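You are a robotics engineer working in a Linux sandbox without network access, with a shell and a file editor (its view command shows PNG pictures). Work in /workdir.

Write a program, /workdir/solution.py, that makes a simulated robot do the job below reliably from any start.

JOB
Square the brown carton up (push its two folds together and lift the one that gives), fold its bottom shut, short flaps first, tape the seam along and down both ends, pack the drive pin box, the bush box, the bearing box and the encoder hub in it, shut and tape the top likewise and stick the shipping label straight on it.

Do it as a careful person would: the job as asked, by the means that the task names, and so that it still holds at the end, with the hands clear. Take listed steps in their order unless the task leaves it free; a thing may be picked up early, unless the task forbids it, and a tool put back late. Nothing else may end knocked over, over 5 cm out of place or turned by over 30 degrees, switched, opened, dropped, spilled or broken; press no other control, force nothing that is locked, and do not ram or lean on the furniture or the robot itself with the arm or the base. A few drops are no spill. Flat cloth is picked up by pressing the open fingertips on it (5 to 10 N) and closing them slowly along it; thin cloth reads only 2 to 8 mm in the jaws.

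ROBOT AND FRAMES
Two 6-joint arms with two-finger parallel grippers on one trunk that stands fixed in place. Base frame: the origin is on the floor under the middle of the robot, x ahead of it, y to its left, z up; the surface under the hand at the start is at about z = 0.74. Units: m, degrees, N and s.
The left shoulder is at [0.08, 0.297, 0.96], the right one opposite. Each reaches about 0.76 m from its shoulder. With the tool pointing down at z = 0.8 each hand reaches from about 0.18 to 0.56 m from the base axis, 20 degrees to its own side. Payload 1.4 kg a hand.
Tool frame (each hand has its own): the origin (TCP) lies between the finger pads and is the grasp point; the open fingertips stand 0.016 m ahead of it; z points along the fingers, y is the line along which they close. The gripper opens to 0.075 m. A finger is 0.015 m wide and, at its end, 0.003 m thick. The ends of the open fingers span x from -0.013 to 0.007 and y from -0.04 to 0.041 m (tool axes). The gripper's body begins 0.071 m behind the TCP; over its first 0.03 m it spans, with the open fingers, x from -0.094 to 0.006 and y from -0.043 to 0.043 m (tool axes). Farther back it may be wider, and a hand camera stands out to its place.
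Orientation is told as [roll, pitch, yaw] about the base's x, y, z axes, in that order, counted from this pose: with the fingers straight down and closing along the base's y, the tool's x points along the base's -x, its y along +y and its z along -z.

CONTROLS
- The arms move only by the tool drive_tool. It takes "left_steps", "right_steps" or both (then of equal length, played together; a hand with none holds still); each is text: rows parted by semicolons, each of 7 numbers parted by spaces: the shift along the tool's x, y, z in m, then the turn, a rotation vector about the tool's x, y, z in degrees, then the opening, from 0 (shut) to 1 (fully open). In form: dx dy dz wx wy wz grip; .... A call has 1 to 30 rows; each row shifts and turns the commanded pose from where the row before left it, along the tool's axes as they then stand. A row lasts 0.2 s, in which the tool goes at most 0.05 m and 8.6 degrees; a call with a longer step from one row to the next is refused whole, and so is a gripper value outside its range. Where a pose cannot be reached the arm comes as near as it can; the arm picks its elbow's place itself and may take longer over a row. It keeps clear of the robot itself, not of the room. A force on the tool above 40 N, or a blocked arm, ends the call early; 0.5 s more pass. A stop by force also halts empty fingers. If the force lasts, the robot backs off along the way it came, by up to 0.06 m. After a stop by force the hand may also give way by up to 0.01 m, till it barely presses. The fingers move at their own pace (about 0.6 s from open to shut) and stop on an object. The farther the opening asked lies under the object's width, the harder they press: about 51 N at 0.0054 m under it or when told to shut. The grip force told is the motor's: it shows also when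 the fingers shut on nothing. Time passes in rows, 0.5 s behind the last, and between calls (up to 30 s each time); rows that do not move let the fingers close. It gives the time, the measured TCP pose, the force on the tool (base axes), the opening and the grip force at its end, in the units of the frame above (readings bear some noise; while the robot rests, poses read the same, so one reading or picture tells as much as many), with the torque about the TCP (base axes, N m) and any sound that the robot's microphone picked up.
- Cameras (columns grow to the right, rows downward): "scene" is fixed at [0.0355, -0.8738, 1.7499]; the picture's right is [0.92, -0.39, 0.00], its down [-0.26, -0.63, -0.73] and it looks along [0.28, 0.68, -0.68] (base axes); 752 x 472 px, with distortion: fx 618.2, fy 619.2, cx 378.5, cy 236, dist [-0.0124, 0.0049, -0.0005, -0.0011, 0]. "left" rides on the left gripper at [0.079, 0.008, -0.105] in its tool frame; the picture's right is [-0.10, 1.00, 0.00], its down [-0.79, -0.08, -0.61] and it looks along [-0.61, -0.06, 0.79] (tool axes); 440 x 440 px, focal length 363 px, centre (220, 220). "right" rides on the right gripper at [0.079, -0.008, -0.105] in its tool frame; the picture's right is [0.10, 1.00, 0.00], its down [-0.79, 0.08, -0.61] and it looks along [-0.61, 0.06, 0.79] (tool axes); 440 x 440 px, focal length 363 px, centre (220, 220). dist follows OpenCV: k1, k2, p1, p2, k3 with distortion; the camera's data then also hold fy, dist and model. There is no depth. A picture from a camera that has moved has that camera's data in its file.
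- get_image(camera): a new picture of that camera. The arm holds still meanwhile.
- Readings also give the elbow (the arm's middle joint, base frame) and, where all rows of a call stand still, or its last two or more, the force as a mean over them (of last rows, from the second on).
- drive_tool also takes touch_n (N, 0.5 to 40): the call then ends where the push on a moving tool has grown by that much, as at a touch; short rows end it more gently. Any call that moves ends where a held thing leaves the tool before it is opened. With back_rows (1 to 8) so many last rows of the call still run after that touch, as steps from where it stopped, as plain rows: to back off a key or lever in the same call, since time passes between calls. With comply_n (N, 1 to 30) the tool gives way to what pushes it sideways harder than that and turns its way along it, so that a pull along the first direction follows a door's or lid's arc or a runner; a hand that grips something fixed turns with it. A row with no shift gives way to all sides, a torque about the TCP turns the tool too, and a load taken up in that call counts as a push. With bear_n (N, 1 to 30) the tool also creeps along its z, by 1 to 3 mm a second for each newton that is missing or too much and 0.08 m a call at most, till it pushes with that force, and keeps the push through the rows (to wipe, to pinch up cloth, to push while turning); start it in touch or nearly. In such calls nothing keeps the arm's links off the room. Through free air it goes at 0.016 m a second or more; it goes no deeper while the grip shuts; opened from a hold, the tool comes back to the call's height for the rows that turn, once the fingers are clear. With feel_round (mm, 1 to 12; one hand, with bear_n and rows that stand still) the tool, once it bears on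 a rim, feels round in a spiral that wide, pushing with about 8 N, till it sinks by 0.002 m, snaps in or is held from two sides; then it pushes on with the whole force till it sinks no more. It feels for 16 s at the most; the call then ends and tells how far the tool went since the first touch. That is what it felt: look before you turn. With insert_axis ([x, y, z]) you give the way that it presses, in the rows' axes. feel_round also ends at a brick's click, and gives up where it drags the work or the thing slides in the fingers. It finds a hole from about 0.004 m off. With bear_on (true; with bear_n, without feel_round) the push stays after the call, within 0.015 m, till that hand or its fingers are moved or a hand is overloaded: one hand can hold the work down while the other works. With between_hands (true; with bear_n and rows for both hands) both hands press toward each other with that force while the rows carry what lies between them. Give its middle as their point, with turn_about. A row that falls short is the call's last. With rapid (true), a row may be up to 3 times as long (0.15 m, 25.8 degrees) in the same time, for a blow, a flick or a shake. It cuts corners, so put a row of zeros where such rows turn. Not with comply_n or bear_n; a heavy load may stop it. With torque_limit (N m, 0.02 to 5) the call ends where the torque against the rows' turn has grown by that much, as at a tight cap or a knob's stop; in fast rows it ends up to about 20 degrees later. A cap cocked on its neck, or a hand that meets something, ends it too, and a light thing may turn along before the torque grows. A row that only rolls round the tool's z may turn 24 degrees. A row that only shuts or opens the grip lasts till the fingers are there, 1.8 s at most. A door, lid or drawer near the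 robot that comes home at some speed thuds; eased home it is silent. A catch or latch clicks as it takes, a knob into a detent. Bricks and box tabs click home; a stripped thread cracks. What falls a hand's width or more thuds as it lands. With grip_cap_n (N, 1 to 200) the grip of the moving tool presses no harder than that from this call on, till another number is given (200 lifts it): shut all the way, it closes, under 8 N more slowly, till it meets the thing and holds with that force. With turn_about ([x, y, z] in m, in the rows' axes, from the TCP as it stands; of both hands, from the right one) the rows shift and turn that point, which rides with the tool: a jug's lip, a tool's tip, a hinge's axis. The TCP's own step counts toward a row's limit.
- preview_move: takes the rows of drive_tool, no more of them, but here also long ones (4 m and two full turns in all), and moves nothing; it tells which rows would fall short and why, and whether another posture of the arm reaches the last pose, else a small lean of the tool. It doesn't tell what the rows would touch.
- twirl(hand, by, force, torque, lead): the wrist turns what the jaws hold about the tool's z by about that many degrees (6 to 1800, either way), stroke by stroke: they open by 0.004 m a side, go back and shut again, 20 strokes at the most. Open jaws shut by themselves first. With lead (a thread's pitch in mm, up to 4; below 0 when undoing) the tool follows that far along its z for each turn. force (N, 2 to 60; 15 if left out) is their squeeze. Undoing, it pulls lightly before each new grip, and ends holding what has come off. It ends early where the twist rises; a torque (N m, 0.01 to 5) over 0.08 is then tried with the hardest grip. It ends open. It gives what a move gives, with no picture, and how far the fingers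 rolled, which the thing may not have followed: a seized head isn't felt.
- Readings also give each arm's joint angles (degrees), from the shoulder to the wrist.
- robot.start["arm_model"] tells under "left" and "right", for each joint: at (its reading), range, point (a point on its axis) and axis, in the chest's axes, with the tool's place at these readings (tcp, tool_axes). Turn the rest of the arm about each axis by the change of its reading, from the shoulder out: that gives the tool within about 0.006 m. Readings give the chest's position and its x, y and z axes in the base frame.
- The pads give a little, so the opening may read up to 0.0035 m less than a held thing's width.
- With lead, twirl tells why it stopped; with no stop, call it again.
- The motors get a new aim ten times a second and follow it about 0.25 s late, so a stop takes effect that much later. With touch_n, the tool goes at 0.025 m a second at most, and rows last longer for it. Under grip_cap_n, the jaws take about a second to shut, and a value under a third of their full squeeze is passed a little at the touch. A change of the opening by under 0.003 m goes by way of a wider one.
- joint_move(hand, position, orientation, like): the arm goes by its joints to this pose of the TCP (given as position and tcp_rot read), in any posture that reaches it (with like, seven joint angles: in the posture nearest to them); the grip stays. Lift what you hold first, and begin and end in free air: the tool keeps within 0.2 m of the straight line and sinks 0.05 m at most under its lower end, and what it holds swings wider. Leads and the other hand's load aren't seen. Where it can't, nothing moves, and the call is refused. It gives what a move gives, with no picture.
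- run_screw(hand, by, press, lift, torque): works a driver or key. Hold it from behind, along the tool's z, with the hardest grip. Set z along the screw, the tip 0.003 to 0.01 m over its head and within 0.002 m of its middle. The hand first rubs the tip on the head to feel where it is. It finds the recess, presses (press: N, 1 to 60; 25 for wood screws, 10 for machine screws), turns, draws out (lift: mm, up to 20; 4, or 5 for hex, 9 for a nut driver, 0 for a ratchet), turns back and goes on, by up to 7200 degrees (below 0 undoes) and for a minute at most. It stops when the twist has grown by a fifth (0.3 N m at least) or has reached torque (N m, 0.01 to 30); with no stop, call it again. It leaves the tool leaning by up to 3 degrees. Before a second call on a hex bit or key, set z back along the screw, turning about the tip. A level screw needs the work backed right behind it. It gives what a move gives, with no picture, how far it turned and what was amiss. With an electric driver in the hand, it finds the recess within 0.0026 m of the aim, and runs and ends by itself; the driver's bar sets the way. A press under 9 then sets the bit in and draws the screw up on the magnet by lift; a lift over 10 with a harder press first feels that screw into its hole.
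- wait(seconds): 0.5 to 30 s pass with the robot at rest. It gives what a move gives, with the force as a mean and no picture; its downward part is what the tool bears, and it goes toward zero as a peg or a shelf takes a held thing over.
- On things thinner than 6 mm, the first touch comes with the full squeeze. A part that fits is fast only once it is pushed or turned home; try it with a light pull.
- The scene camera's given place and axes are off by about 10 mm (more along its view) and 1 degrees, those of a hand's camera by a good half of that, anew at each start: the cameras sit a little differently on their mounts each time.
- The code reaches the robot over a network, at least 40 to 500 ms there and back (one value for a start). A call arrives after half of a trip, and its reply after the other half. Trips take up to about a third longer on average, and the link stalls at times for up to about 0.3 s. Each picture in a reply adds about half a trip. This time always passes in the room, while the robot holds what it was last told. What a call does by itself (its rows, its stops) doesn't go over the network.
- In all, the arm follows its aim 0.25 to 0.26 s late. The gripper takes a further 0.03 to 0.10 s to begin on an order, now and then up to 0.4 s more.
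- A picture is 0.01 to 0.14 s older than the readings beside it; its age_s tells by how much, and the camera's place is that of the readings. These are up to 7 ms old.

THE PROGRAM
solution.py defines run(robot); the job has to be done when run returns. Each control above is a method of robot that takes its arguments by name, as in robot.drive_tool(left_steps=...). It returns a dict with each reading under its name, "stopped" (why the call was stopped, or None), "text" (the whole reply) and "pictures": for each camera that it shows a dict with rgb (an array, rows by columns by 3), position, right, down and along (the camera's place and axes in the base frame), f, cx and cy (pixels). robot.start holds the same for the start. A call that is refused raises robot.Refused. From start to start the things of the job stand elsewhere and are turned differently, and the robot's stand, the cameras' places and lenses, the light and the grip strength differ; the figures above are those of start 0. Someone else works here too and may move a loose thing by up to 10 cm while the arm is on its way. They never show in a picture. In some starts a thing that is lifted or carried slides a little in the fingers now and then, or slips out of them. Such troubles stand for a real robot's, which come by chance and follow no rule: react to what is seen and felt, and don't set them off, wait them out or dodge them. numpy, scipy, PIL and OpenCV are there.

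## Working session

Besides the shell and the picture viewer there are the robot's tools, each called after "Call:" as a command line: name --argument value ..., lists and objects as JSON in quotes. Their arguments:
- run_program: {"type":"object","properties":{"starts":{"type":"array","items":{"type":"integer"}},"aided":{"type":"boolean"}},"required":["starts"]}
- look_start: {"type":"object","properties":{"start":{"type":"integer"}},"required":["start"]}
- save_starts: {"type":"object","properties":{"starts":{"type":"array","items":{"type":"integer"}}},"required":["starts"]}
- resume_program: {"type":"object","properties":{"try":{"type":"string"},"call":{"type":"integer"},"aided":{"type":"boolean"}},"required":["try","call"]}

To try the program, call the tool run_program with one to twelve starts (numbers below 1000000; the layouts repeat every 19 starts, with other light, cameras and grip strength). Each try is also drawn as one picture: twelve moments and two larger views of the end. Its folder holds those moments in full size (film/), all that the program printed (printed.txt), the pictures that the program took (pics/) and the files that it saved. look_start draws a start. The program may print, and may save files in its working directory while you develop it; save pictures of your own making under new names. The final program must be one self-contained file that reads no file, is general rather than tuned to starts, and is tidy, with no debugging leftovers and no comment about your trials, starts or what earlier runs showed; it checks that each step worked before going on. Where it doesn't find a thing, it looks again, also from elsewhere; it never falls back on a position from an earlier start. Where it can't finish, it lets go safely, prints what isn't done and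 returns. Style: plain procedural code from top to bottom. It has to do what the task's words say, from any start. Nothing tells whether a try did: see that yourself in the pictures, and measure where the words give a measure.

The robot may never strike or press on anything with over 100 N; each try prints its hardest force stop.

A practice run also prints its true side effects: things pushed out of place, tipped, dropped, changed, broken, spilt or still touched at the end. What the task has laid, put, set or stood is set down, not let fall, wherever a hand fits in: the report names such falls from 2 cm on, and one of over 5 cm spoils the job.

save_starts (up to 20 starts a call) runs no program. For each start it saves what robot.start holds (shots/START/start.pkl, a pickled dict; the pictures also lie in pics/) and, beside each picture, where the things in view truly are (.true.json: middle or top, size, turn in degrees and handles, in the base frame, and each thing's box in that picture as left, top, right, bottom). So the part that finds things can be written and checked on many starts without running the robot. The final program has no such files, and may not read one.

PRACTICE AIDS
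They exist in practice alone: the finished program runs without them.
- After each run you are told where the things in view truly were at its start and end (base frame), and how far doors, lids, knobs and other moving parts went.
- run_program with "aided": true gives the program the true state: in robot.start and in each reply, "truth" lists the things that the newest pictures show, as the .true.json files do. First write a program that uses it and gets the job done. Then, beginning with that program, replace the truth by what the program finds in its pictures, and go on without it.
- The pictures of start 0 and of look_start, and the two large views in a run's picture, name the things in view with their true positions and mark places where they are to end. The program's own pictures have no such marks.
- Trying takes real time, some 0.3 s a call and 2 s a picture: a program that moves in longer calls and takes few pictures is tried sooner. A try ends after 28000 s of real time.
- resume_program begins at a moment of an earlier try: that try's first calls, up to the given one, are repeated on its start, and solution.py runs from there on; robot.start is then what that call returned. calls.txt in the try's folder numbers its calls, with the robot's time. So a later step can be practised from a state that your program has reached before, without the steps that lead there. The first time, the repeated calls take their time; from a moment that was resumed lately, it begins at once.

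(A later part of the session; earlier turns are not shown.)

Call:
run_program --starts '[16,9,6,17,10,1]' --aided true

```text
start 16: the program ran to its end; ended at 905 s after 498 calls; force stops 0; side effects: none; picture: runs/047_start16/film.png
truly, at the start (base frame, m): brown carton middle [0.375, -0.115, 0.742], turned -90.0 degrees; drive pin box middle [0.316, 0.285, 0.755], turned 128.0 degrees; brown carton inside top [0.33, -0.115, 0.828], turned -90.0 degrees; bush box middle [0.241, 0.154, 0.755], turned -159.0 degrees; bearing box middle [0.274, 0.041, 0.75], turned -92.0 degrees; encoder hub middle [0.36, 0.08, 0.753], turned -90.0 degrees; shipping label middle [0.49, 0.13, 0.815], turned -90.0 degrees; brown carton front bottom flap middle [0.281, -0.115, 0.742], turned to 0.0 degrees (shut 90.0, open 0.0); brown carton left bottom flap middle [0.285, -0.08, 0.749], turned to 0.0 degrees (shut 90.0, open 0.0); brown carton left wall middle [0.375, -0.08, 0.749], turned to 2.0 degrees (shut 90.0, open 0.0); brown carton back bottom flap middle [0.281, -0.285, 0.752], turned to 0.0 degrees (shut 90.0, open 0.0); brown carton back wall middle [0.375, -0.285, 0.752], turned to 178.0 degrees (shut 90.0, open 0.0); brown carton left top flap middle [0.465, -0.08, 0.749], turned to 0.0 degrees (shut 90.0, open 0.0); brown carton front top flap middle [0.469, -0.115, 0.742], turned to 0.0 degrees (shut 90.0, open 0.0); label feeder middle [0.516, 0.13, 0.777], turned -90.0 degrees; brown carton right bottom flap middle [0.285, -0.32, 0.745], turned to -0.0 degrees (shut 90.0, open 0.0)
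truly, at the end (base frame, m): brown carton middle [0.392, -0.22, 0.876], turned -54.0 degrees; drive pin box middle [0.316, 0.285, 0.755], turned 128.0 degrees; brown carton inside top [0.463, -0.169, 0.921], turned -54.0 degrees; bush box middle [0.241, 0.154, 0.755], turned -159.0 degrees; shipping label middle [0.49, 0.13, 0.815], turned -90.0 degrees; brown carton front bottom flap middle [0.427, -0.194, 0.927], turned to 90.4 degrees (shut 90.0, open 0.0); brown carton right bottom flap middle [0.512, -0.234, 0.92], turned to 94.7 degrees (shut 90.0, open 0.0); brown carton front top flap middle [0.392, -0.22, 0.783], turned to -1.3 degrees (shut 90.0, open 0.0); label feeder middle [0.516, 0.13, 0.777], turned -90.0 degrees; brown carton right top flap middle [0.536, -0.27, 0.787], turned to -0.0 degrees (shut 90.0, open 0.0); red tape gun middle [0.515, -0.797, 0.769], turned 102.0 degrees; brown carton back bottom flap middle [0.502, -0.148, 0.927], turned to 90.4 degrees (shut 90.0, open 0.0); brown carton left bottom flap middle [0.417, -0.108, 0.918], turned to 97.3 degrees (shut 90.0, open 0.0); brown carton left wall middle [0.393, -0.073, 0.876], turned to 87.7 degrees (shut 90.0, open 0.0)
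truly, parts that move: brown carton front bottom flap turns from 90 (shut) to 0 (open) degrees: 0 at the start, 0 to 90.5 on the way, 90.4 at the end; brown carton left bottom flap turns from 90 (shut) to 0 (open) degrees: 0 at the start, 0 to 161.1 on the way, 97.3 at the end; brown carton left wall turns from 90 (shut) to 0 (open) degrees: 2 at the start, 2 to 135 on the way, 87.7 at the end; brown carton back bottom flap turns from 90 (shut) to 0 (open) degrees: 0 at the start, -1.5 to 90.4 on the way, 90.4 at the end; brown carton back wall turns from 90 (shut) to 0 (open) degrees: 178 at the start, 45 to 178 on the way, 92.3 at the end; brown carton left top flap turns from 90 (shut) to 0 (open) degrees: 0 at the start, 0 to 0 on the way, 0 at the end; brown carton front top flap turns from 90 (shut) to 0 (open) degrees: 0 at the start, -7.5 to 3.4 on the way, -1.3 at the end; brown carton right bottom flap turns from 90 (shut) to 0 (open) degrees: -0 at the start, -0 to 161.5 on the way, 94.7 at the end

start 9: the program ran to its end; ended at 2003 s after 1113 calls; force stops 0; side effects: none; picture: runs/047_start9/film.png
truly, at the start (base frame, m): brown carton middle [0.458, -0.188, 0.742], turned -72.0 degrees; drive pin box middle [0.495, 0.177, 0.755], turned 110.0 degrees; brown carton inside top [0.415, -0.202, 0.828], turned -72.0 degrees; bush box middle [0.348, 0.096, 0.755], turned 70.0 degrees; bearing box middle [0.334, -0.011, 0.75], turned 98.0 degrees; encoder hub middle [0.46, 0.035, 0.753], turned 165.0 degrees; shipping label middle [0.62, 0.073, 0.815], turned -113.0 degrees; brown carton left bottom flap middle [0.361, -0.183, 0.749], turned to 0.0 degrees (shut 90.0, open 0.0); brown carton front bottom flap middle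 [0.369, -0.217, 0.742], turned to 0.0 degrees (shut 90.0, open 0.0); brown carton left wall middle [0.446, -0.154, 0.749], turned to 2.0 degrees (shut 90.0, open 0.0); brown carton left top flap middle [0.532, -0.126, 0.749], turned to 0.0 degrees (shut 90.0, open 0.0); brown carton back bottom flap middle [0.422, -0.378, 0.752], turned to 0.0 degrees (shut 90.0, open 0.0); brown carton front top flap middle [0.547, -0.158, 0.742], turned to 0.0 degrees (shut 90.0, open 0.0); brown carton back wall middle [0.511, -0.349, 0.752], turned to 178.0 degrees (shut 90.0, open 0.0); brown carton right bottom flap middle [0.437, -0.411, 0.745], turned to -0.0 degrees (shut 90.0, open 0.0); brown carton right wall middle [0.522, -0.382, 0.745], turned to 2.0 degrees (shut 90.0, open 0.0)
truly, at the end (base frame, m): brown carton middle [0.515, -0.12, 0.792], turned -61.0 degrees; shipping label middle [0.386, -0.154, 0.845], turned -152.0 degrees; red tape gun middle [0.378, -0.651, 0.769], turned 35.0 degrees; brown carton back wall middle [0.365, -0.207, 0.792], turned to 91.2 degrees (shut 90.0, open 0.0); brown carton right wall middle [0.498, -0.271, 0.792], turned to 88.8 degrees (shut 90.0, open 0.0); brown carton back top flap middle [0.403, -0.186, 0.843], turned to 90.3 degrees (shut 90.0, open 0.0); brown carton front top flap middle [0.477, -0.141, 0.844], turned to 89.1 degrees (shut 90.0, open 0.0); brown carton left top flap middle [0.403, -0.094, 0.834], turned to 96.2 degrees (shut 90.0, open 0.0)
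truly, parts that move: brown carton left bottom flap turns from 90 (shut) to 0 (open) degrees: 0 at the start, 0 to 165.2 on the way, 89.7 at the end; brown carton front bottom flap turns from 90 (shut) to 0 (open) degrees: 0 at the start, -1.4 to 90.8 on the way, 90 at the end; brown carton left wall turns from 90 (shut) to 0 (open) degrees: 2 at the start, 2 to 135 on the way, 88.8 at the end; brown carton left top flap turns from 90 (shut) to 0 (open) degrees: 0 at the start, 0 to 160.9 on the way, 96.2 at the end; brown carton back bottom flap turns from 90 (shut) to 0 (open) degrees: 0 at the start, -1.5 to 90.6 on the way, 90 at the end; brown carton front top flap turns from 90 (shut) to 0 (open) degrees: 0 at the start, -0.9 to 90.5 on the way, 89.1 at the end; brown carton back wall turns from 90 (shut) to 0 (open) degrees: 178 at the start, 45 to 178 on the way, 91.2 at the end; brown carton right bottom flap turns from 90 (shut) to 0 (open) degrees: -0 at the start, -0 to 162.1 on the way, 91.1 at the end

start 6: the program ran to its end; ended at 1731 s after 1017 calls; force stops 0; side effects: none; picture: runs/047_start6/film.png
truly, at the start (base frame, m): brown carton middle [0.384, -0.249, 0.742], turned -76.0 degrees; drive pin box middle [0.391, 0.137, 0.755], turned 16.0 degrees; brown carton inside top [0.341, -0.259, 0.828], turned -76.0 degrees; bush box middle [0.267, 0.161, 0.755], turned 57.0 degrees; bearing box middle [0.271, -0.069, 0.75], turned -14.0 degrees; encoder hub middle [0.421, -0.03, 0.753], turned 110.0 degrees; shipping label middle [0.521, 0.003, 0.815], turned -106.0 degrees; brown carton left bottom flap middle [0.289, -0.236, 0.749], turned to 0.0 degrees (shut 90.0, open 0.0); brown carton left wall middle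 [0.376, -0.215, 0.749], turned to 2.0 degrees (shut 90.0, open 0.0); brown carton front bottom flap middle [0.293, -0.271, 0.742], turned to 0.0 degrees (shut 90.0, open 0.0); brown carton left top flap middle [0.463, -0.193, 0.749], turned to 0.0 degrees (shut 90.0, open 0.0); brown carton front top flap middle [0.475, -0.227, 0.742], turned to 0.0 degrees (shut 90.0, open 0.0); brown carton back bottom flap middle [0.333, -0.436, 0.752], turned to 0.0 degrees (shut 90.0, open 0.0); brown carton back wall middle [0.424, -0.414, 0.752], turned to 178.0 degrees (shut 90.0, open 0.0); brown carton right bottom flap middle [0.345, -0.469, 0.745], turned to -0.0 degrees (shut 90.0, open 0.0); brown carton back top flap middle [0.516, -0.392, 0.752], turned to 0.0 degrees (shut 90.0, open 0.0)
truly, at the end (base frame, m): brown carton middle [0.302, -0.21, 0.876], turned -68.0 degrees; bush box middle [0.267, 0.161, 0.755], turned 57.0 degrees; bearing box middle [0.261, 0.027, 0.75], turned -13.0 degrees; shipping label middle [0.521, 0.003, 0.815], turned -106.0 degrees; brown carton right wall middle [0.43, -0.293, 0.876], turned to 87.7 degrees (shut 90.0, open 0.0); brown carton right bottom flap middle [0.415, -0.252, 0.924], turned to 89.2 degrees (shut 90.0, open 0.0); red tape gun middle [0.377, -0.678, 0.769], turned 25.0 degrees; brown carton front bottom flap middle [0.334, -0.197, 0.953], turned to 53.2 degrees (shut 90.0, open 0.0); brown carton right top flap middle [0.43, -0.293, 0.787], turned to 0.0 degrees (shut 90.0, open 0.0); brown carton front top flap middle [0.303, -0.209, 0.783], turned to 1.6 degrees (shut 90.0, open 0.0); brown carton back bottom flap middle [0.435, -0.163, 0.955], turned to 50.5 degrees (shut 90.0, open 0.0); brown carton left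 bottom flap middle [0.353, -0.108, 0.919], turned to 95.0 degrees (shut 90.0, open 0.0); brown carton back wall middle [0.465, -0.15, 0.876], turned to 92.3 degrees (shut 90.0, open 0.0); brown carton back top flap middle [0.465, -0.15, 0.783], turned to 0.1 degrees (shut 90.0, open 0.0); brown carton left wall middle [0.338, -0.067, 0.876], turned to 87.7 degrees (shut 90.0, open 0.0)
truly, parts that move: brown carton left bottom flap turns from 90 (shut) to 0 (open) degrees: 0 at the start, 0 to 162.9 on the way, 95 at the end; brown carton left wall turns from 90 (shut) to 0 (open) degrees: 2 at the start, 2 to 135 on the way, 87.7 at the end; brown carton front bottom flap turns from 90 (shut) to 0 (open) degrees: 0 at the start, -1.4 to 90.5 on the way, 53.2 at the end; brown carton left top flap turns from 90 (shut) to 0 (open) degrees: 0 at the start, 0 to 0 on the way, 0 at the end; brown carton front top flap turns from 90 (shut) to 0 (open) degrees: 0 at the start, -2.1 to 7.6 on the way, 1.6 at the end; brown carton back bottom flap turns from 90 (shut) to 0 (open) degrees: 0 at the start, -1.4 to 90.4 on the way, 50.5 at the end; brown carton back wall turns from 90 (shut) to 0 (open) degrees: 178 at the start, 45 to 178 on the way, 92.3 at the end; brown carton right bottom flap turns from 90 (shut) to 0 (open) degrees: -0 at the start, -0 to 160.9 on the way, 89.2 at the end

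start 17: the program ran to its end; ended at 1705 s after 931 calls; force stops 0; side effects: none; picture: runs/047_start17/film.png
truly, at the start (base frame, m): brown carton middle [0.411, -0.102, 0.742], turned -86.0 degrees; drive pin box middle [0.411, 0.305, 0.755], turned -95.0 degrees; brown carton inside top [0.367, -0.106, 0.828], turned -86.0 degrees; bush box middle [0.275, 0.236, 0.755], turned -113.0 degrees; bearing box middle [0.386, 0.222, 0.75], turned 4.0 degrees; encoder hub middle [0.341, 0.132, 0.753], turned 79.0 degrees; shipping label middle [0.491, 0.16, 0.815], turned -99.0 degrees; brown carton left bottom flap middle [0.319, -0.074, 0.749], turned to 0.0 degrees (shut 90.0, open 0.0); brown carton front bottom flap middle [0.318, -0.109, 0.742], turned to 0.0 degrees (shut 90.0, open 0.0); brown carton left wall middle [0.409, -0.067, 0.749], turned to 2.0 degrees (shut 90.0, open 0.0); brown carton left top flap middle [0.499, -0.061, 0.749], turned to 0.0 degrees (shut 90.0, open 0.0); brown carton back bottom flap middle [0.33, -0.279, 0.752], turned to 0.0 degrees (shut 90.0, open 0.0); brown carton front top flap middle [0.505, -0.096, 0.742], turned to 0.0 degrees (shut 90.0, open 0.0); label feeder middle [0.517, 0.156, 0.777], turned -99.0 degrees; brown carton back wall middle [0.424, -0.272, 0.752], turned to 178.0 degrees (shut 90.0, open 0.0); brown carton right bottom flap middle [0.337, -0.314, 0.745], turned to -0.0 degrees (shut 90.0, open 0.0)
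truly, at the end (base frame, m): brown carton middle [0.375, -0.072, 0.876], turned -78.0 degrees; drive pin box middle [0.411, 0.305, 0.755], turned -95.0 degrees; brown carton inside top [0.46, -0.054, 0.921], turned -78.0 degrees; bearing box middle [0.386, 0.222, 0.75], turned 4.0 degrees; red tape gun middle [0.352, -0.648, 0.769], turned 35.0 degrees; brown carton left wall middle [0.435, 0.062, 0.876], turned to 87.7 degrees (shut 90.0, open 0.0); label feeder middle [0.517, 0.156, 0.777], turned -99.0 degrees; brown carton right wall middle [0.486, -0.176, 0.876], turned to 87.7 degrees (shut 90.0, open 0.0); brown carton left bottom flap middle [0.442, 0.02, 0.918], turned to 97.6 degrees (shut 90.0, open 0.0); brown carton right bottom flap middle [0.478, -0.134, 0.919], turned to 95.6 degrees (shut 90.0, open 0.0); brown carton front bottom flap middle [0.409, -0.065, 0.953], turned to 53.6 degrees (shut 90.0, open 0.0)
truly, parts that move: brown carton left bottom flap turns from 90 (shut) to 0 (open) degrees: 0 at the start, 0 to 161.8 on the way, 97.6 at the end; brown carton front bottom flap turns from 90 (shut) to 0 (open) degrees: 0 at the start, -0.4 to 90.8 on the way, 53.6 at the end; brown carton left wall turns from 90 (shut) to 0 (open) degrees: 2 at the start, 2 to 135 on the way, 87.7 at the end; brown carton left top flap turns from 90 (shut) to 0 (open) degrees: 0 at the start, 0 to 0 on the way, 0 at the end; brown carton back bottom flap turns from 90 (shut) to 0 (open) degrees: 0 at the start, -1.5 to 90.5 on the way, 55.3 at the end; brown carton front top flap turns from 90 (shut) to 0 (open) degrees: 0 at the start, -0.3 to 6.8 on the way, 2.3 at the end; brown carton back wall turns from 90 (shut) to 0 (open) degrees: 178 at the start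, 45 to 178 on the way, 92.3 at the end; brown carton right bottom flap turns from 90 (shut) to 0 (open) degrees: -0 at the start, -0 to 162.6 on the way, 95.6 at the end

start 10: the program ran to its end; ended at 1703 s after 919 calls; force stops 0; side effects: none; picture: runs/047_start10/film.png
truly, at the start (base frame, m): brown carton middle [0.414, -0.123, 0.742], turned -99.0 degrees; drive pin box middle [0.398, 0.229, 0.755], turned 159.0 degrees; brown carton inside top [0.37, -0.117, 0.828], turned -99.0 degrees; bush box middle [0.234, 0.122, 0.755], turned 27.0 degrees; bearing box middle [0.245, 0.219, 0.75], turned 171.0 degrees; encoder hub middle [0.398, 0.132, 0.753], turned 67.0 degrees; shipping label middle [0.49, 0.08, 0.815], turned -90.0 degrees; label feeder middle [0.516, 0.08, 0.777], turned -90.0 degrees; brown carton left bottom flap middle [0.331, -0.075, 0.749], turned to 0.0 degrees (shut 90.0, open 0.0); brown carton front bottom flap middle [0.321, -0.109, 0.742], turned to 0.0 degrees (shut 90.0, open 0.0); brown carton left wall middle [0.42, -0.089, 0.749], turned to 2.0 degrees (shut 90.0, open 0.0); brown carton back bottom flap middle [0.295, -0.277, 0.752], turned to 0.0 degrees (shut 90.0, open 0.0); brown carton right bottom flap middle [0.294, -0.312, 0.745], turned to -0.0 degrees (shut 90.0, open 0.0); brown carton back wall middle [0.388, -0.291, 0.752], turned to 178.0 degrees (shut 90.0, open 0.0); brown carton left top flap middle [0.508, -0.102, 0.749], turned to 0.0 degrees (shut 90.0, open 0.0); brown carton front top flap middle [0.507, -0.138, 0.742], turned to 0.0 degrees (shut 90.0, open 0.0)
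truly, at the end (base frame, m): brown carton middle [0.297, -0.044, 0.876], turned -111.0 degrees; drive pin box middle [0.398, 0.229, 0.755], turned 159.0 degrees; brown carton inside top [0.378, -0.074, 0.921], turned -111.0 degrees; bush box middle [0.234, 0.122, 0.755], turned 27.0 degrees; bearing box middle [0.245, 0.219, 0.75], turned 171.0 degrees; red tape gun middle [0.343, -0.618, 0.769], turned 34.0 degrees; brown carton right wall middle [0.334, -0.191, 0.876], turned to 87.7 degrees (shut 90.0, open 0.0); brown carton right bottom flap middle [0.35, -0.152, 0.923], turned to 90.3 degrees (shut 90.0, open 0.0); brown carton right top flap middle [0.333, -0.191, 0.787], turned to 0.1 degrees (shut 90.0, open 0.0); brown carton left wall middle [0.42, 0.036, 0.876], turned to 87.7 degrees (shut 90.0, open 0.0); brown carton left bottom flap middle [0.403, -0.003, 0.919], turned to 96.2 degrees (shut 90.0, open 0.0); brown carton left top flap middle [0.42, 0.036, 0.787], turned to 0.9 degrees (shut 90.0, open 0.0); brown carton back bottom flap middle [0.425, -0.099, 0.953], turned to 52.8 degrees (shut 90.0, open 0.0); brown carton back wall middle [0.457, -0.111, 0.876], turned to 92.3 degrees (shut 90.0, open 0.0); brown carton front bottom flap middle [0.329, -0.056, 0.953], turned to 53.1 degrees (shut 90.0, open 0.0)
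truly, parts that move: brown carton left bottom flap turns from 90 (shut) to 0 (open) degrees: 0 at the start, 0 to 160.4 on the way, 96.2 at the end; brown carton front bottom flap turns from 90 (shut) to 0 (open) degrees: 0 at the start, -1.3 to 90.5 on the way, 53.1 at the end; brown carton left wall turns from 90 (shut) to 0 (open) degrees: 2 at the start, 2 to 135 on the way, 87.7 at the end; brown carton back bottom flap turns from 90 (shut) to 0 (open) degrees: 0 at the start, -1.4 to 90.5 on the way, 52.8 at the end; brown carton right bottom flap turns from 90 (shut) to 0 (open) degrees: -0 at the start, -0 to 161.2 on the way, 90.3 at the end; brown carton back wall turns from 90 (shut) to 0 (open) degrees: 178 at the start, 45 to 178 on the way, 92.3 at the end; brown carton left top flap turns from 90 (shut) to 0 (open) degrees: 0 at the start, 0 to 0.9 on the way, 0.9 at the end; brown carton front top flap turns from 90 (shut) to 0 (open) degrees: 0 at the start, -0.3 to 7.2 on the way, 6.4 at the end

start 1: the program ran to its end; ended at 367 s after 190 calls; force stops 2, the hardest at 44 N; side effects: none; picture: runs/047_start1/film.png
truly, at the start (base frame, m): brown carton middle [0.339, -0.113, 0.742], turned -86.0 degrees; drive pin box middle [0.28, 0.28, 0.755], turned -60.0 degrees; brown carton inside top [0.295, -0.116, 0.828], turned -86.0 degrees; bush box middle [0.232, 0.178, 0.755], turned -13.0 degrees; bearing box middle [0.343, 0.168, 0.75], turned -177.0 degrees; encoder hub middle [0.298, 0.072, 0.753], turned 71.0 degrees; shipping label middle [0.482, 0.074, 0.815], turned -103.0 degrees; brown carton left bottom flap middle [0.247, -0.084, 0.749], turned to 0.0 degrees (shut 90.0, open 0.0); brown carton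 front bottom flap middle [0.245, -0.12, 0.742], turned to 0.0 degrees (shut 90.0, open 0.0); brown carton left wall middle [0.337, -0.078, 0.749], turned to 2.0 degrees (shut 90.0, open 0.0); brown carton left top flap middle [0.426, -0.072, 0.749], turned to 0.0 degrees (shut 90.0, open 0.0); label feeder middle [0.508, 0.068, 0.777], turned -103.0 degrees; brown carton front top flap middle [0.433, -0.107, 0.742], turned to 0.0 degrees (shut 90.0, open 0.0); brown carton back bottom flap middle [0.257, -0.289, 0.752], turned to 0.0 degrees (shut 90.0, open 0.0); brown carton back wall middle [0.35, -0.283, 0.752], turned to 178.0 degrees (shut 90.0, open 0.0); brown carton right bottom flap middle [0.263, -0.324, 0.745], turned to -0.0 degrees (shut 90.0, open 0.0)
truly, at the end (base frame, m): brown carton middle [0.328, -0.092, 0.742], turned -94.0 degrees; drive pin box middle [0.28, 0.28, 0.755], turned -60.0 degrees; brown carton inside top [0.284, -0.089, 0.829], turned -94.0 degrees; bush box middle [0.232, 0.178, 0.755], turned -13.0 degrees; bearing box middle [0.343, 0.168, 0.75], turned -177.0 degrees; encoder hub middle [0.438, 0.209, 0.753], turned 72.0 degrees; shipping label middle [0.483, 0.074, 0.815], turned -103.0 degrees; red tape gun middle [0.352, -0.646, 0.769], turned 35.0 degrees; brown carton right wall middle [0.313, -0.297, 0.745], turned to 2.0 degrees (shut 90.0, open 0.0); brown carton right top flap middle [0.402, -0.303, 0.745], turned to 0.0 degrees (shut 90.0, open 0.0); brown carton right bottom flap middle [0.223, -0.289, 0.745], turned to -0.1 degrees (shut 90.0, open 0.0); brown carton back wall middle [0.315, -0.261, 0.752], turned to 178.0 degrees (shut 90.0, open 0.0); brown carton back top flap middle [0.409, -0.269, 0.751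], turned to 0.1 degrees (shut 90.0, open 0.0); brown carton back bottom flap middle [0.222, -0.254, 0.752], turned to 0.1 degrees (shut 90.0, open 0.0); label feeder middle [0.508, 0.068, 0.777], turned -103.0 degrees
truly, parts that move: brown carton left bottom flap turns from 90 (shut) to 0 (open) degrees: 0 at the start, 0 to 0 on the way, 0 at the end; brown carton front bottom flap turns from 90 (shut) to 0 (open) degrees: 0 at the start, 0 to 0 on the way, -0 at the end; brown carton left wall turns from 90 (shut) to 0 (open) degrees: 2 at the start, 2 to 2 on the way, 2 at the end; brown carton left top flap turns from 90 (shut) to 0 (open) degrees: 0 at the start, 0 to 0 on the way, 0 at the end; brown carton front top flap turns from 90 (shut) to 0 (open) degrees: 0 at the start, 0 to 0.4 on the way, 0.3 at the end; brown carton back bottom flap turns from 90 (shut) to 0 (open) degrees: 0 at the start, 0 to 0.1 on the way, 0.1 at the end; brown carton back wall turns from 90 (shut) to 0 (open) degrees: 178 at the start, 178 to 178 on the way, 178 at the end; brown carton right bottom flap turns from 90 (shut) to 0 (open) degrees: -0 at the start, -0.1 to -0 on the way, -0.1 at the end
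```

View /workdir/runs/047_start9/film.png

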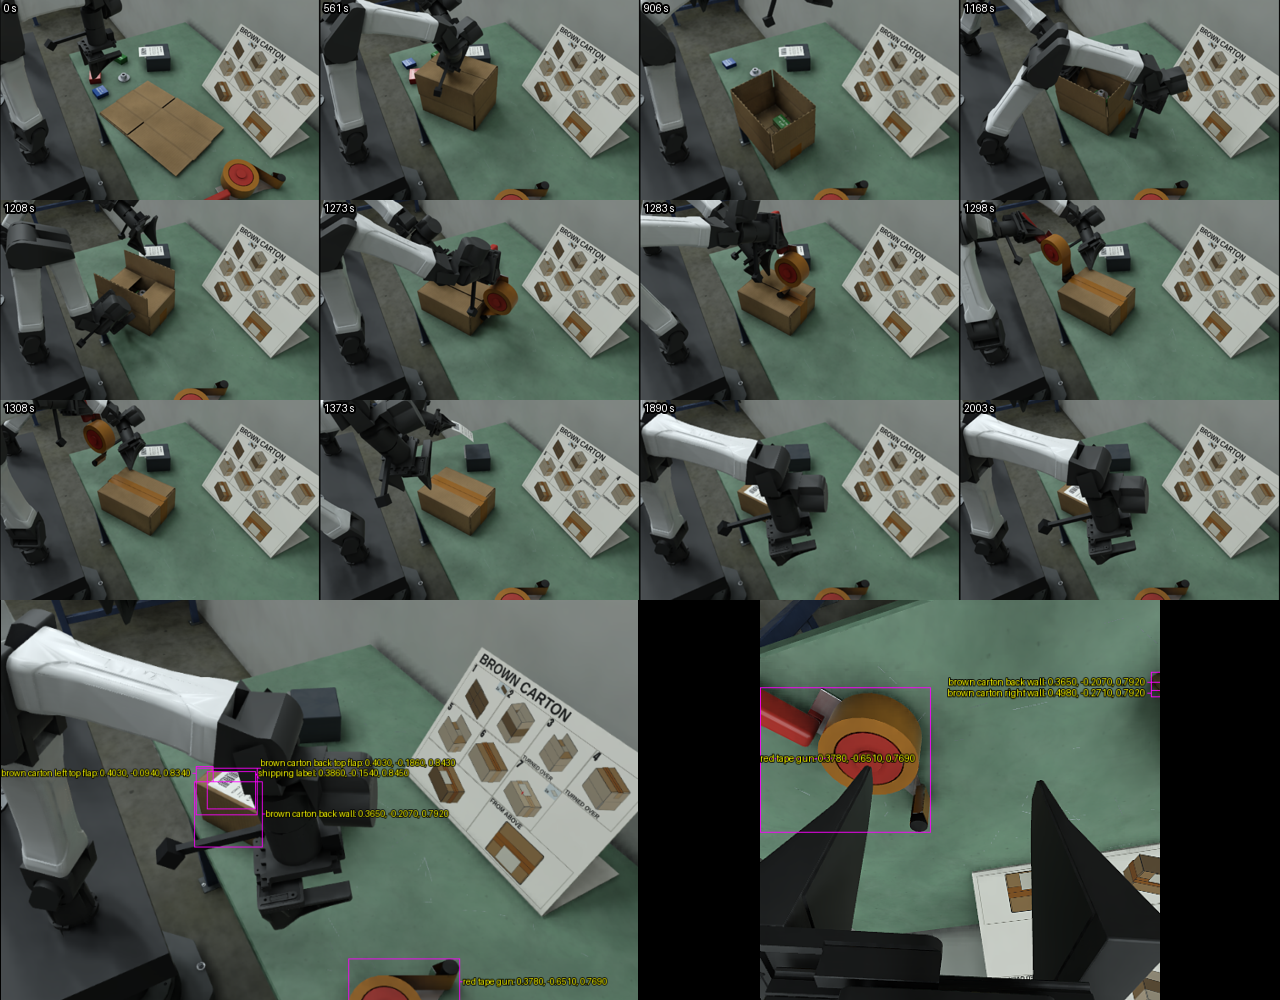

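```bash
cd /workdir; for s in 9 16 6 17 10 1; do echo "--- $s"; grep -v '^   \|^  >>' runs/047_start$s/log.txt | cut -c1-130 | sed 's/ cpu[0-9]*//' | head -48; done
```

```text
--- 9
== survey t0 call 0
== make_room t126 call 64
PLAN 9s work [ 0.435 -0.16  30.   ] aside [ 0.38 -0.28 12.  ] spot [ 0.395 -0.13  -5.   ] park [ 0.38 -0.65 35.  ] flat [ 0.457 -0
== clear_away drive pin box t126 call 64
== clear_away bush box t126 call 64
== clear_away encoder hub t126 call 64
== clear_away bearing box t158 call 84
== shift_gun [ 0.38 -0.65 35.  ] t183 call 105
== square_up t205 call 123
== move_carton work 180 t272 call 169
== fold_short_flaps t330 call 193
fold short flaps: a short flap does not stay down
MARGIN withdraw:1666 left [ 7.065 13.392 74.554 88.033 35.184 35.944]
== shut_and_tape t527 call 307
== fetch_gun t580 call 340
== move_carton aside 270 t690 call 411
== move_carton aside 360 t738 call 433
== pack drive pin box t785 call 455
== pack bush box t861 call 502
== pack bearing box t941 call 550
== pack encoder hub t1017 call 598
== move_carton work 360 t1094 call 646
== fold_short_flaps t1134 call 667
== shut_and_tape t1197 call 707
== fetch_gun t1239 call 739
== stick_label t1346 call 809
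stick label: the carton is not to be seen
the right hand finds no place to look from
stick label: the carton is not to be seen
the right hand finds no place to look from
stick label: the carton is not to be seen
the right hand finds no place to look from
stick label: the carton is not to be seen
Not done: stick the label on; put the tape gun back
END t2003
--- 16
== survey t0 call 0
== make_room t135 call 64
PLAN 4s work [ 0.435 -0.175 30.   ] aside [ 0.38 -0.28 12.  ] spot [ 0.35 -0.13  5.  ] park [ 0.35 -0.65 35.  ] flat [ 0.372 -0.11
== clear_away drive pin box t135 call 64
== clear_away bush box t135 call 64
== clear_away encoder hub t135 call 64
== clear_away bearing box t135 call 64
== shift_gun [ 0.35 -0.65 35.  ] t168 call 85
== square_up t190 call 103
== move_carton work 180 t256 call 149
== fold_short_flaps t320 call 173
== shut_and_tape t394 call 219
== fetch_gun t440 call 251
shut and tape: stopped in row 26 (right hand): the held thing left the tool; the commanded pose is now the measured one
== fetch_gun t604 call 348
fetch gun: the right hand cannot get at the tape gun
fetch gun: no place for the tape gun to wait
fetch gun: no place for the tape gun to wait
fetch gun: no place for the tape gun to wait
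fetch gun: no place for the tape gun to wait
shut and tape: fetch gun has failed 5 times
== fetch_gun t768 call 431
fetch gun: no place for the tape gun to wait
fetch gun: no place for the tape gun to wait
fetch gun: no place for the tape gun to wait
fetch gun: no place for the tape gun to wait
fetch gun: no place for the tape gun to wait
shut and tape: fetch gun has failed 5 times
== fetch_gun t870 call 485
fetch gun: no place for the tape gun to wait
fetch gun: no place for the tape gun to wait
fetch gun: no place for the tape gun to wait
fetch gun: no place for the tape gun to wait
fetch gun: no place for the tape gun to wait
shut and tape: fetch gun has failed 5 times
Not done: shut and tape the bottom; lay the carton on its side; stand it upright; pack the drive pin box; pack the bush box; pack 
END t904
--- 6
== survey t0 call 0
== make_room t128 call 64
PLAN 7s work [ 0.428 -0.175 30.   ] aside [ 0.38 -0.28 12.  ] spot [ 0.335 -0.18  -5.   ] park [ 0.38 -0.68 25.  ] flat [ 0.384 -0
== clear_away bush box t128 call 64
== clear_away drive pin box t128 call 64
== clear_away encoder hub t128 call 64
== clear_away bearing box t171 call 91
== shift_gun [ 0.38 -0.68 25.  ] t198 call 112
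== square_up t218 call 130
== move_carton work 180 t287 call 177
== fold_short_flaps t335 call 199
== shut_and_tape t398 call 239
== fetch_gun t439 call 271
fetch gun: the tape gun is not to be made out from above
fetch gun: the tape gun is not to be made out from above
fetch gun: the tape gun is not to be made out from above
fetch gun: the tape gun is not to be made out from above
fetch gun: the tape gun is not to be made out from above
shut and tape: fetch gun has failed 5 times
== fetch_gun t824 call 488
fetch gun: the tape gun is not to be made out from above
fetch gun: the tape gun is not to be made out from above
fetch gun: the tape gun is not to be made out from above
fetch gun: the tape gun is not to be made out from above
fetch gun: the tape gun is not to be made out from above
shut and tape: fetch gun has failed 5 times
MARGIN carry_carton:1376 right [-17.857  74.782  16.055  93.804  33.989 -71.031]
== fetch_gun t1172 call 689
fetch gun: the tape gun is not to be made out from above
fetch gun: the tape gun is not to be made out from above
fetch gun: the tape gun is not to be made out from above
fetch gun: the tape gun is not to be made out from above
fetch gun: the tape gun is not to be made out from above
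shut and tape: fetch gun has failed 5 times
== fetch_gun t1474 call 871
fetch gun: the tape gun is not to be made out from above
fetch gun: the tape gun is not to be made out from above
fetch gun: the tape gun is not to be made out from above
fetch gun: the tape gun is not to be made out from above
fetch gun: the tape gun is not to be made out from above
shut and tape: fetch gun has failed 5 times
Not done: shut and tape the bottom; lay the carton on its side; stand it upright; pack the drive pin box; pack the bush box; pack 
END t1731
--- 17
== survey t0 call 0
== make_room t139 call 64
PLAN 19s work [ 0.428 -0.16  30.   ] aside [ 0.38 -0.28 12.  ] spot [ 0.38 -0.13 -5.  ] park [ 0.35 -0.65 35.  ] flat [ 0.411 -0.1
== clear_away drive pin box t139 call 64
== clear_away bush box t139 call 64
== clear_away bearing box t139 call 64
== clear_away encoder hub t139 call 64
== shift_gun [ 0.35 -0.65 35.  ] t161 call 65
== square_up t187 call 83
== move_carton work 180 t259 call 129
== fold_short_flaps t316 call 152
== shut_and_tape t395 call 195
== fetch_gun t451 call 228
fetch gun: the tape gun is not to be made out from above
MARGIN withdraw:1666 right [-68.93   42.721  59.19   83.935  68.491  81.316]
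fetch gun: the tape gun is not to be made out from above
MARGIN withdraw:1666 right [-68.906  42.817  59.027  83.993  68.488  81.342]
fetch gun: the tape gun is not to be made out from above
fetch gun: the tape gun is not to be made out from above
MARGIN withdraw:1666 right [-68.892  42.744  59.151  83.935  68.487  81.357]
fetch gun: the tape gun is not to be made out from above
shut and tape: fetch gun has failed 5 times
MARGIN withdraw:1666 right [-68.873  42.653  59.308  83.863  68.485  81.376]
== fetch_gun t760 call 406
fetch gun: the tape gun is not to be made out from above
MARGIN withdraw:1666 right [-68.899  42.668  59.281  83.885  68.488  81.349]
fetch gun: the tape gun is not to be made out from above
MARGIN withdraw:1666 right [-68.936  42.756  59.129  83.963  68.491  81.31 ]
fetch gun: the tape gun is not to be made out from above
MARGIN withdraw:1666 right [-68.911  42.713  59.203  83.922  68.489  81.336]
fetch gun: the tape gun is not to be made out from above
fetch gun: the tape gun is not to be made out from above
shut and tape: fetch gun has failed 5 times
MARGIN withdraw:1666 right [-68.89   42.711  59.208  83.911  68.487  81.358]
== fetch_gun t1125 call 606
fetch gun: the tape gun is not to be made out from above
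fetch gun: the tape gun is not to be made out from above
MARGIN withdraw:1666 right [-68.961  42.77   59.104  83.983  68.494  81.283]
fetch gun: the tape gun is not to be made out from above
MARGIN withdraw:1666 right [-68.893  42.691  59.241  83.899  68.487  81.355]
fetch gun: the tape gun is not to be made out from above
MARGIN withdraw:1666 right [-68.912  42.759  59.125  83.954  68.489  81.335]
fetch gun: the tape gun is not to be made out from above
shut and tape: fetch gun has failed 5 times
== fetch_gun t1477 call 800
fetch gun: the tape gun is not to be made out from above
MARGIN withdraw:1666 right [-68.796  42.489  59.589  83.715  68.477  81.459]
fetch gun: the tape gun is not to be made out from above
--- 10
== survey t0 call 0
== make_room t128 call 64
PLAN 51s work [ 0.428 -0.16  30.   ] aside [ 0.38 -0.28 12.  ] spot [ 0.32  -0.105  5.   ] park [ 0.35 -0.62 35.  ] flat [ 0.418 -
== clear_away drive pin box t128 call 64
== clear_away bearing box t128 call 64
== clear_away encoder hub t128 call 64
== clear_away bush box t128 call 64
== shift_gun [ 0.35 -0.62 35.  ] t160 call 65
== square_up t180 call 83
MARGIN look_at:932 right [-25.763 -25.949 105.275  82.     75.237 -99.718]
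== move_carton work 180 t263 call 131
== fold_short_flaps t321 call 154
MARGIN look_at:932 right [ -9.59  -19.407  81.673  82.     84.788 -77.149]
== shut_and_tape t389 call 197
== fetch_gun t439 call 230
fetch gun: the tape gun is not to be made out from above
fetch gun: the tape gun is not to be made out from above
fetch gun: the tape gun is not to be made out from above
fetch gun: the tape gun is not to be made out from above
fetch gun: the tape gun is not to be made out from above
shut and tape: fetch gun has failed 5 times
== fetch_gun t856 call 462
fetch gun: the tape gun is not to be made out from above
fetch gun: the tape gun is not to be made out from above
fetch gun: the tape gun is not to be made out from above
fetch gun: the tape gun is not to be made out from above
fetch gun: the tape gun is not to be made out from above
shut and tape: fetch gun has failed 5 times
MARGIN carry_carton:1376 right [-16.634  56.678  49.72   81.884  34.429 -76.607]
shut and tape: a move fell short
MARGIN rest:910 right [  -2.404    8.195   19.521   66.548   62.367 -105.146]
MARGIN carry_carton:1376 right [-16.965  58.201  46.89   83.964  34.508 -77.543]
== fetch_gun t1345 call 725
fetch gun: the tape gun is not to be made out from above
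fetch gun: the tape gun is not to be made out from above
fetch gun: the tape gun is not to be made out from above
fetch gun: the tape gun is not to be made out from above
fetch gun: the tape gun is not to be made out from above
shut and tape: fetch gun has failed 5 times
Not done: shut and tape the bottom; lay the carton on its side; stand it upright; pack the drive pin box; pack the bush box; pack 
END t1703
--- 1
== survey t0 call 0
== make_room t151 call 64
PLAN 6s work [ 0.428 -0.175 30.   ] aside [ 0.38 -0.28 12.  ] spot [ 0.335 -0.13   5.   ] park [ 0.35 -0.65 35.  ] flat [ 0.34  -0
== clear_away drive pin box t151 call 64
== clear_away bush box t151 call 64
== clear_away bearing box t151 call 64
== clear_away encoder hub t151 call 64
== shift_gun [ 0.35 -0.65 35.  ] t194 call 86
== square_up t221 call 104
square up: the fingertips missed the folds
square up: stopped in row 3 (left hand): the force on the tool passed its limit at 42 N (the readings are from after the stop); th
square up: stopped in row 3 (left hand): the force on the tool passed its limit at 44 N (the readings are from after the stop); th
square up: the fingertips missed the folds
Not done: square the carton up; turn its bottom up; fold the short bottom flaps; shut and tape the bottom; lay the carton on its s
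END t367
```

```bash
cd /workdir; for s in 6 17 10 9 16; do echo "--- $s"; ./G 47 $s fetch_gun 6 140; done; echo; ./G 47 1 square_up 24
```

```text
--- 6
== fetch_gun t439 cpu35 call 271
 see tape gun [47] NO [ 0.383 -0.677 24.528] moved (0,0,0) err (6,1,-0) 19/61 
 see tape gun [48] NO [ 0.383 -0.677 24.528] moved (0,0,0) err (6,1,-0) 17/33 
 see tape gun [48, 49] ok [ 0.381 -0.681 25.072] moved (-3,-4,1) err (4,-3,0) 133/4 
 see tape gun [50] NO [ 0.381 -0.681 25.072] moved (0,0,0) err (4,-3,0) 15/52 
 see tape gun [51] NO [ 0.381 -0.681 25.072] moved (0,0,0) err (4,-3,0) 33/0 
--- 17
== fetch_gun t451 cpu42 call 228
 see tape gun [39] NO [ 0.354 -0.648 33.979] moved (0,0,0) err (2,0,-1) 25/5 
 see tape gun [40] ok [ 0.352 -0.648 34.279] moved (-2,-0,0) err (0,-0,-1) 33/0 
 see tape gun [41] NO [ 0.352 -0.648 34.279] moved (0,0,0) err (0,-0,-1) 28/5 
 see tape gun [42] ok [ 0.352 -0.648 34.19 ] moved (-0,-0,-0) err (0,-0,-1) 32/0 
 see tape gun [43] NO [ 0.352 -0.648 34.19 ] moved (0,0,0) err (0,-0,-1) 23/0 
--- 10
== fetch_gun t439 cpu75 call 230
 see tape gun [39] NO [ 0.353 -0.617 33.982] moved (0,0,0) err (10,1,-0) 25/0 
 see tape gun [40] NO [ 0.353 -0.617 33.982] moved (0,0,0) err (10,1,-0) 29/0 
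 see tape gun [40, 41] ok [ 0.352 -0.618 34.17 ] moved (-1,-1,0) err (9,-0,0) 125/3 
 see tape gun [42] NO [ 0.352 -0.618 34.17 ] moved (0,0,0) err (9,-0,0) 15/6 
 see tape gun [43] NO [ 0.352 -0.618 34.17 ] moved (0,0,0) err (9,-0,0) 28/0 
--- 9
== fetch_gun t580 cpu38 call 340
 see tape gun [55] ok [ 0.38  -0.651 33.784] moved (-2,-1,-0) err (7,2,-0) 28/2 
 gap 0.0218
 run_tape:1489 c357 [448, -156, 34] wall 89 bot 104,97,91,90 F [0, 0, 17] [2, -1, -4]
 run_tape:1490 c359 [448, -156, 34] wall 89 bot 104,97,91,90 F [0, 0, 16] [6, -8, -3]
 >> call 360 run_tape:1491 heard: rip, rip
--- 16
== fetch_gun t440 cpu28 call 251
 see tape gun [42] ok [ 0.351 -0.647 34.95 ] moved (1,1,0) err (-2,0,-0) 25/0 
 gap 0.0218
 run_tape:1489 c268 [444, -178, 32] wall 88 bot 99,95,90,90 F [0, -1, 14] [4, -1, -4]
 run_tape:1490 c270 [444, -178, 32] wall 88 bot 99,95,90,90 F [0, 0, 15] [7, -8, -3]
 >> call 271 run_tape:1491 heard: rip

== square_up t221 cpu28 call 104
 see flat carton [24, 25] ok [ 0.341 -0.115  3.831] moved (1,-1,0) err (2,-2,-0) 393/0 0.000
 still [26, 27] 0.006 err (2,-2,-0)
 square:1334 c118 [345, -198, 4] wall 2 bot 0,0,0,0 F [-1, 0, 1] [0, 0, 2]
 square:1335 c120 [342, -192, 2] wall 2 bot 0,0,0,0 F [-3, 22, 24] [-1, -9, 0]
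 span 0.420
square up: the fingertips missed the folds
 see flat carton [28, 29] ok [ 0.341 -0.111  2.558] moved (-0,4,-1) err (2,-2,-0) 394/0 0.000
 still [30, 31] 0.007 err (2,-2,-0)
 square:1334 c138 [344, -194, 3] wall 2 bot 0,-0,0,0 F [0, 1, 1] [-1, 0, 1]
 square:1335 c140 [328, -183, -2] wall 2 bot 0,-0,0,0 F [-4, 23, 26] [-1, -7, -2]
 span 0.414
 >> call 141 square:1337 stopped in row 3 (left hand): the force on the tool passed its limit at 42 N
square up: stopped in row 3 (left hand): the force on the tool passed its limit at 42 N
 see flat carton [32, 33] ok [ 0.332 -0.101 -2.083] moved (-9,10,-5) err (1,-2,-0) 413/0 0.000
 still [34, 35] 0.000 err (1,-2,-0)
 square:1334 c161 [328, -184, -2] wall 2 bot 0,-0,0,0 F [1, 0, 1] [-1, 0, 1]
 square:1335 c163 [324, -179, -3] wall 2 bot 0,-0,0,0 F [-2, 23, 27] [-3, -10, 0]
 span 0.420
 >> call 164 square:1337 stopped in row 3 (left hand): the force on the tool passed its limit at 44 N
square up: stopped in row 3 (left hand): the force on the tool passed its limit at 44 N
 see flat carton [36, 37] ok [ 0.33  -0.095 -3.802] moved (-3,6,-2) err (1,-1,0) 373/0 0.000
 still [38, 39] 0.000 err (1,-1,0)
 square:1334 c184 [324, -179, -4] wall 2 bot 0,-0,0,0 F [0, -1, 1] [1, 1, 1]
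```

```bash
cd /workdir; ./G 47 16 fetch_gun 34 170
```

```text
== fetch_gun t440 cpu28 call 251
 see tape gun [42] ok [ 0.351 -0.647 34.95 ] moved (1,1,0) err (-2,0,-0) 25/0 
 gap 0.0218
 run_tape:1489 c268 [444, -178, 32] wall 88 bot 99,95,90,90 F [0, -1, 14] [4, -1, -4]
 run_tape:1490 c270 [444, -178, 32] wall 88 bot 99,95,90,90 F [0, 0, 15] [7, -8, -3]
 >> call 271 run_tape:1491 heard: rip
 run_tape:1491 c272 [443, -178, 32] wall 88 bot 99,95,90,90 F [0, -1, 13] [1, -2, -4]
 >> call 273 run_tape:1492 heard: rip
 run_tape:1492 c274 [443, -177, 32] wall 88 bot 99,95,90,90 F [1, -1, 14] [0, -1, 2]
 >> call 275 run_tape:1493 heard: rip, rip
 run_tape:1493 c276 [443, -177, 32] wall 88 bot 99,95,90,90 F [1, -1, 15] [2, -1, 5]
 run_tape:1494 c278 [443, -177, 32] wall 88 bot 99,95,90,90 F [0, 0, -2] [2, 0, 5]
 run_tape:1495 c280 [443, -177, 32] wall 88 bot 98,95,90,90 F [-3, 1, 0] [1, -1, 4]
 run_tape:1496 c282 [443, -178, 32] wall 88 bot 98,95,90,90 F [-1, 6, 16] [0, -1, 4]
 >> call 283 run_tape:1497 heard: rip, rip, rip, rip
 run_tape:1497 c284 [443, -178, 32] wall 88 bot 98,95,90,90 F [-2, 7, 16] [0, -3, 2]
 >> call 285 run_tape:1498 heard: rip
 run_tape:1498 c286 [443, -178, 32] wall 88 bot 98,95,90,90 F [-1, 6, 16] [0, -1, -3]
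 run_tape:1500 c288 [443, -178, 32] wall 88 bot 98,95,90,90 F [-1, 7, 16] [-1, -3, -3]
 run_tape:1503 c290 [443, -178, 32] wall 88 bot 98,95,90,90 F [-2, 6, 17] [0, 0, -3]
 run_tape:1504 c292 [442, -178, 32] wall 88 bot 98,95,90,90 F [-3, 6, 15] [0, 0, -5]
 >> call 293 run_tape:1506 heard: rip, rip
 run_tape:1506 c294 [444, -182, 35] wall 88 bot 98,95,90,90 F [-1, 1, 12] [-4, 3, -3]
 run_tape:1507 c296 [444, -182, 35] wall 88 bot 98,95,90,90 F [-2, 1, 14] [0, 0, -6]
 >> call 297 run_tape:1508 heard: snap
 run_tape:1508 c298 [444, -182, 35] wall 88 bot 98,95,90,90 F [-1, 2, 12] [0, 0, -6]
 run_tape:1509 c300 [444, -182, 34] wall 88 bot 98,95,90,90 F [-1, 0, -1] [0, 0, -6]
 run_tape:1511 c303 [450, -182, 34] wall 88 bot 98,95,90,90 F [2, 0, 0] [-4, 1, -7]
 >> call 305 put_down:1214 stopped in row 26 (right hand): the held thing left the tool
shut and tape: stopped in row 26 (right hand): the held thing left the tool
 see carton [44, 45] ok [ 0.446 -0.181 34.535] moved (9,1,3) err (-4,1,1) 248/26 0.022 [88, 100, 100, 90, 90, 3, -1, 0, 2] wall 88 bot 98,95,90,90 top 0,0,1,1
 still [46, 47] 0.029 err (-4,1,1)
 fold_long:1452 c324 [450, -182, 34] wall 88 bot 98,95,90,90 F [-4, 2, -1] [1, -1, 1]
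 fold_long:1453 c326 [460, -184, 37] wall 88 bot 98,95,90,90 F [-3, 2, 14] [2, -1, 0]
```

```bash
cd /workdir; ./V 47 6 'tape gun' 4 0.45 2 47 48 50 51; cp v/a.png v/b.png; ls runs/047_start16/pics | wc -l; ls runs/047_start16/pics | tail -150 | head -5; grep -n '' runs/047_start16/calls.txt | sed -n '300,308p' | cut -c1-200; cat M mont.py
```

```text
320
293_right.json
293_right.png
294_scene.json
294_scene.png
298_scene.json
300:300 519.9 s get_image
301:301 523.1 s drive_tool
302:302 526.2 s drive_tool
303:303 526.4 s get_image
304:304 533.4 s drive_tool
305:305 539.1 s drive_tool
306:306 539.9 s joint_move
307:307 541.2 s drive_tool
308:308 542.5 s drive_tool
#!/bin/bash
# M cols scale sed-range [glob] : montage of last run's pics (scene cropped)
cd /workdir; R=${RUN:-$(ls -d runs/*/ | tail -1)}; python3 - "$1" "$2" $(ls $R/pics/*${4:-}.png | grep -v 000_ | sed -n "$3") <<'P'
import sys,os,cv2,numpy as np
cols=int(sys.argv[1]); sc=float(sys.argv[2]); ims=[]
crop=[int(v) for v in os.environ.get('CROP','170,30,610,470').split(',')]
for f in sys.argv[3:]:
    im=cv2.imread(f)
    if 'scene' in f: im=im[crop[1]:crop[3],crop[0]:crop[2]]
    im=cv2.resize(im,(int(440*sc),int(440*sc)),interpolation=cv2.INTER_CUBIC if sc*440>im.shape[0] else cv2.INTER_AREA); cv2.putText(im,os.path.basename(f)[:5],(2,14),0,0.5,(0,255,255)); ims.append(im)
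while len(ims)%cols: ims.append(ims[0]*0)
cv2.imwrite('v/a.png',np.vstack([np.hstack(ims[i:i+cols]) for i in range(0,len(ims),cols)]))
P
import sys
from PIL import Image
def mont(files,out,cols=3,scale=1.0):
    ims=[Image.open(f).convert('RGB') for f in files]
    ims=[i.resize((int(i.width*scale),int(i.height*scale)),Image.LANCZOS) for i in ims]
    w=max(i.width for i in ims);h=max(i.height for i in ims)
    rows=(len(ims)+cols-1)//cols
    M=Image.new('RGB',(w*cols,h*rows))
    for k,i in enumerate(ims): M.paste(i,((k%cols)*w,(k//cols)*h))
    M.save(out)
if __name__=='__main__':
    mont(sys.argv[4:],sys.argv[1],int(sys.argv[2]),float(sys.argv[3]))
```

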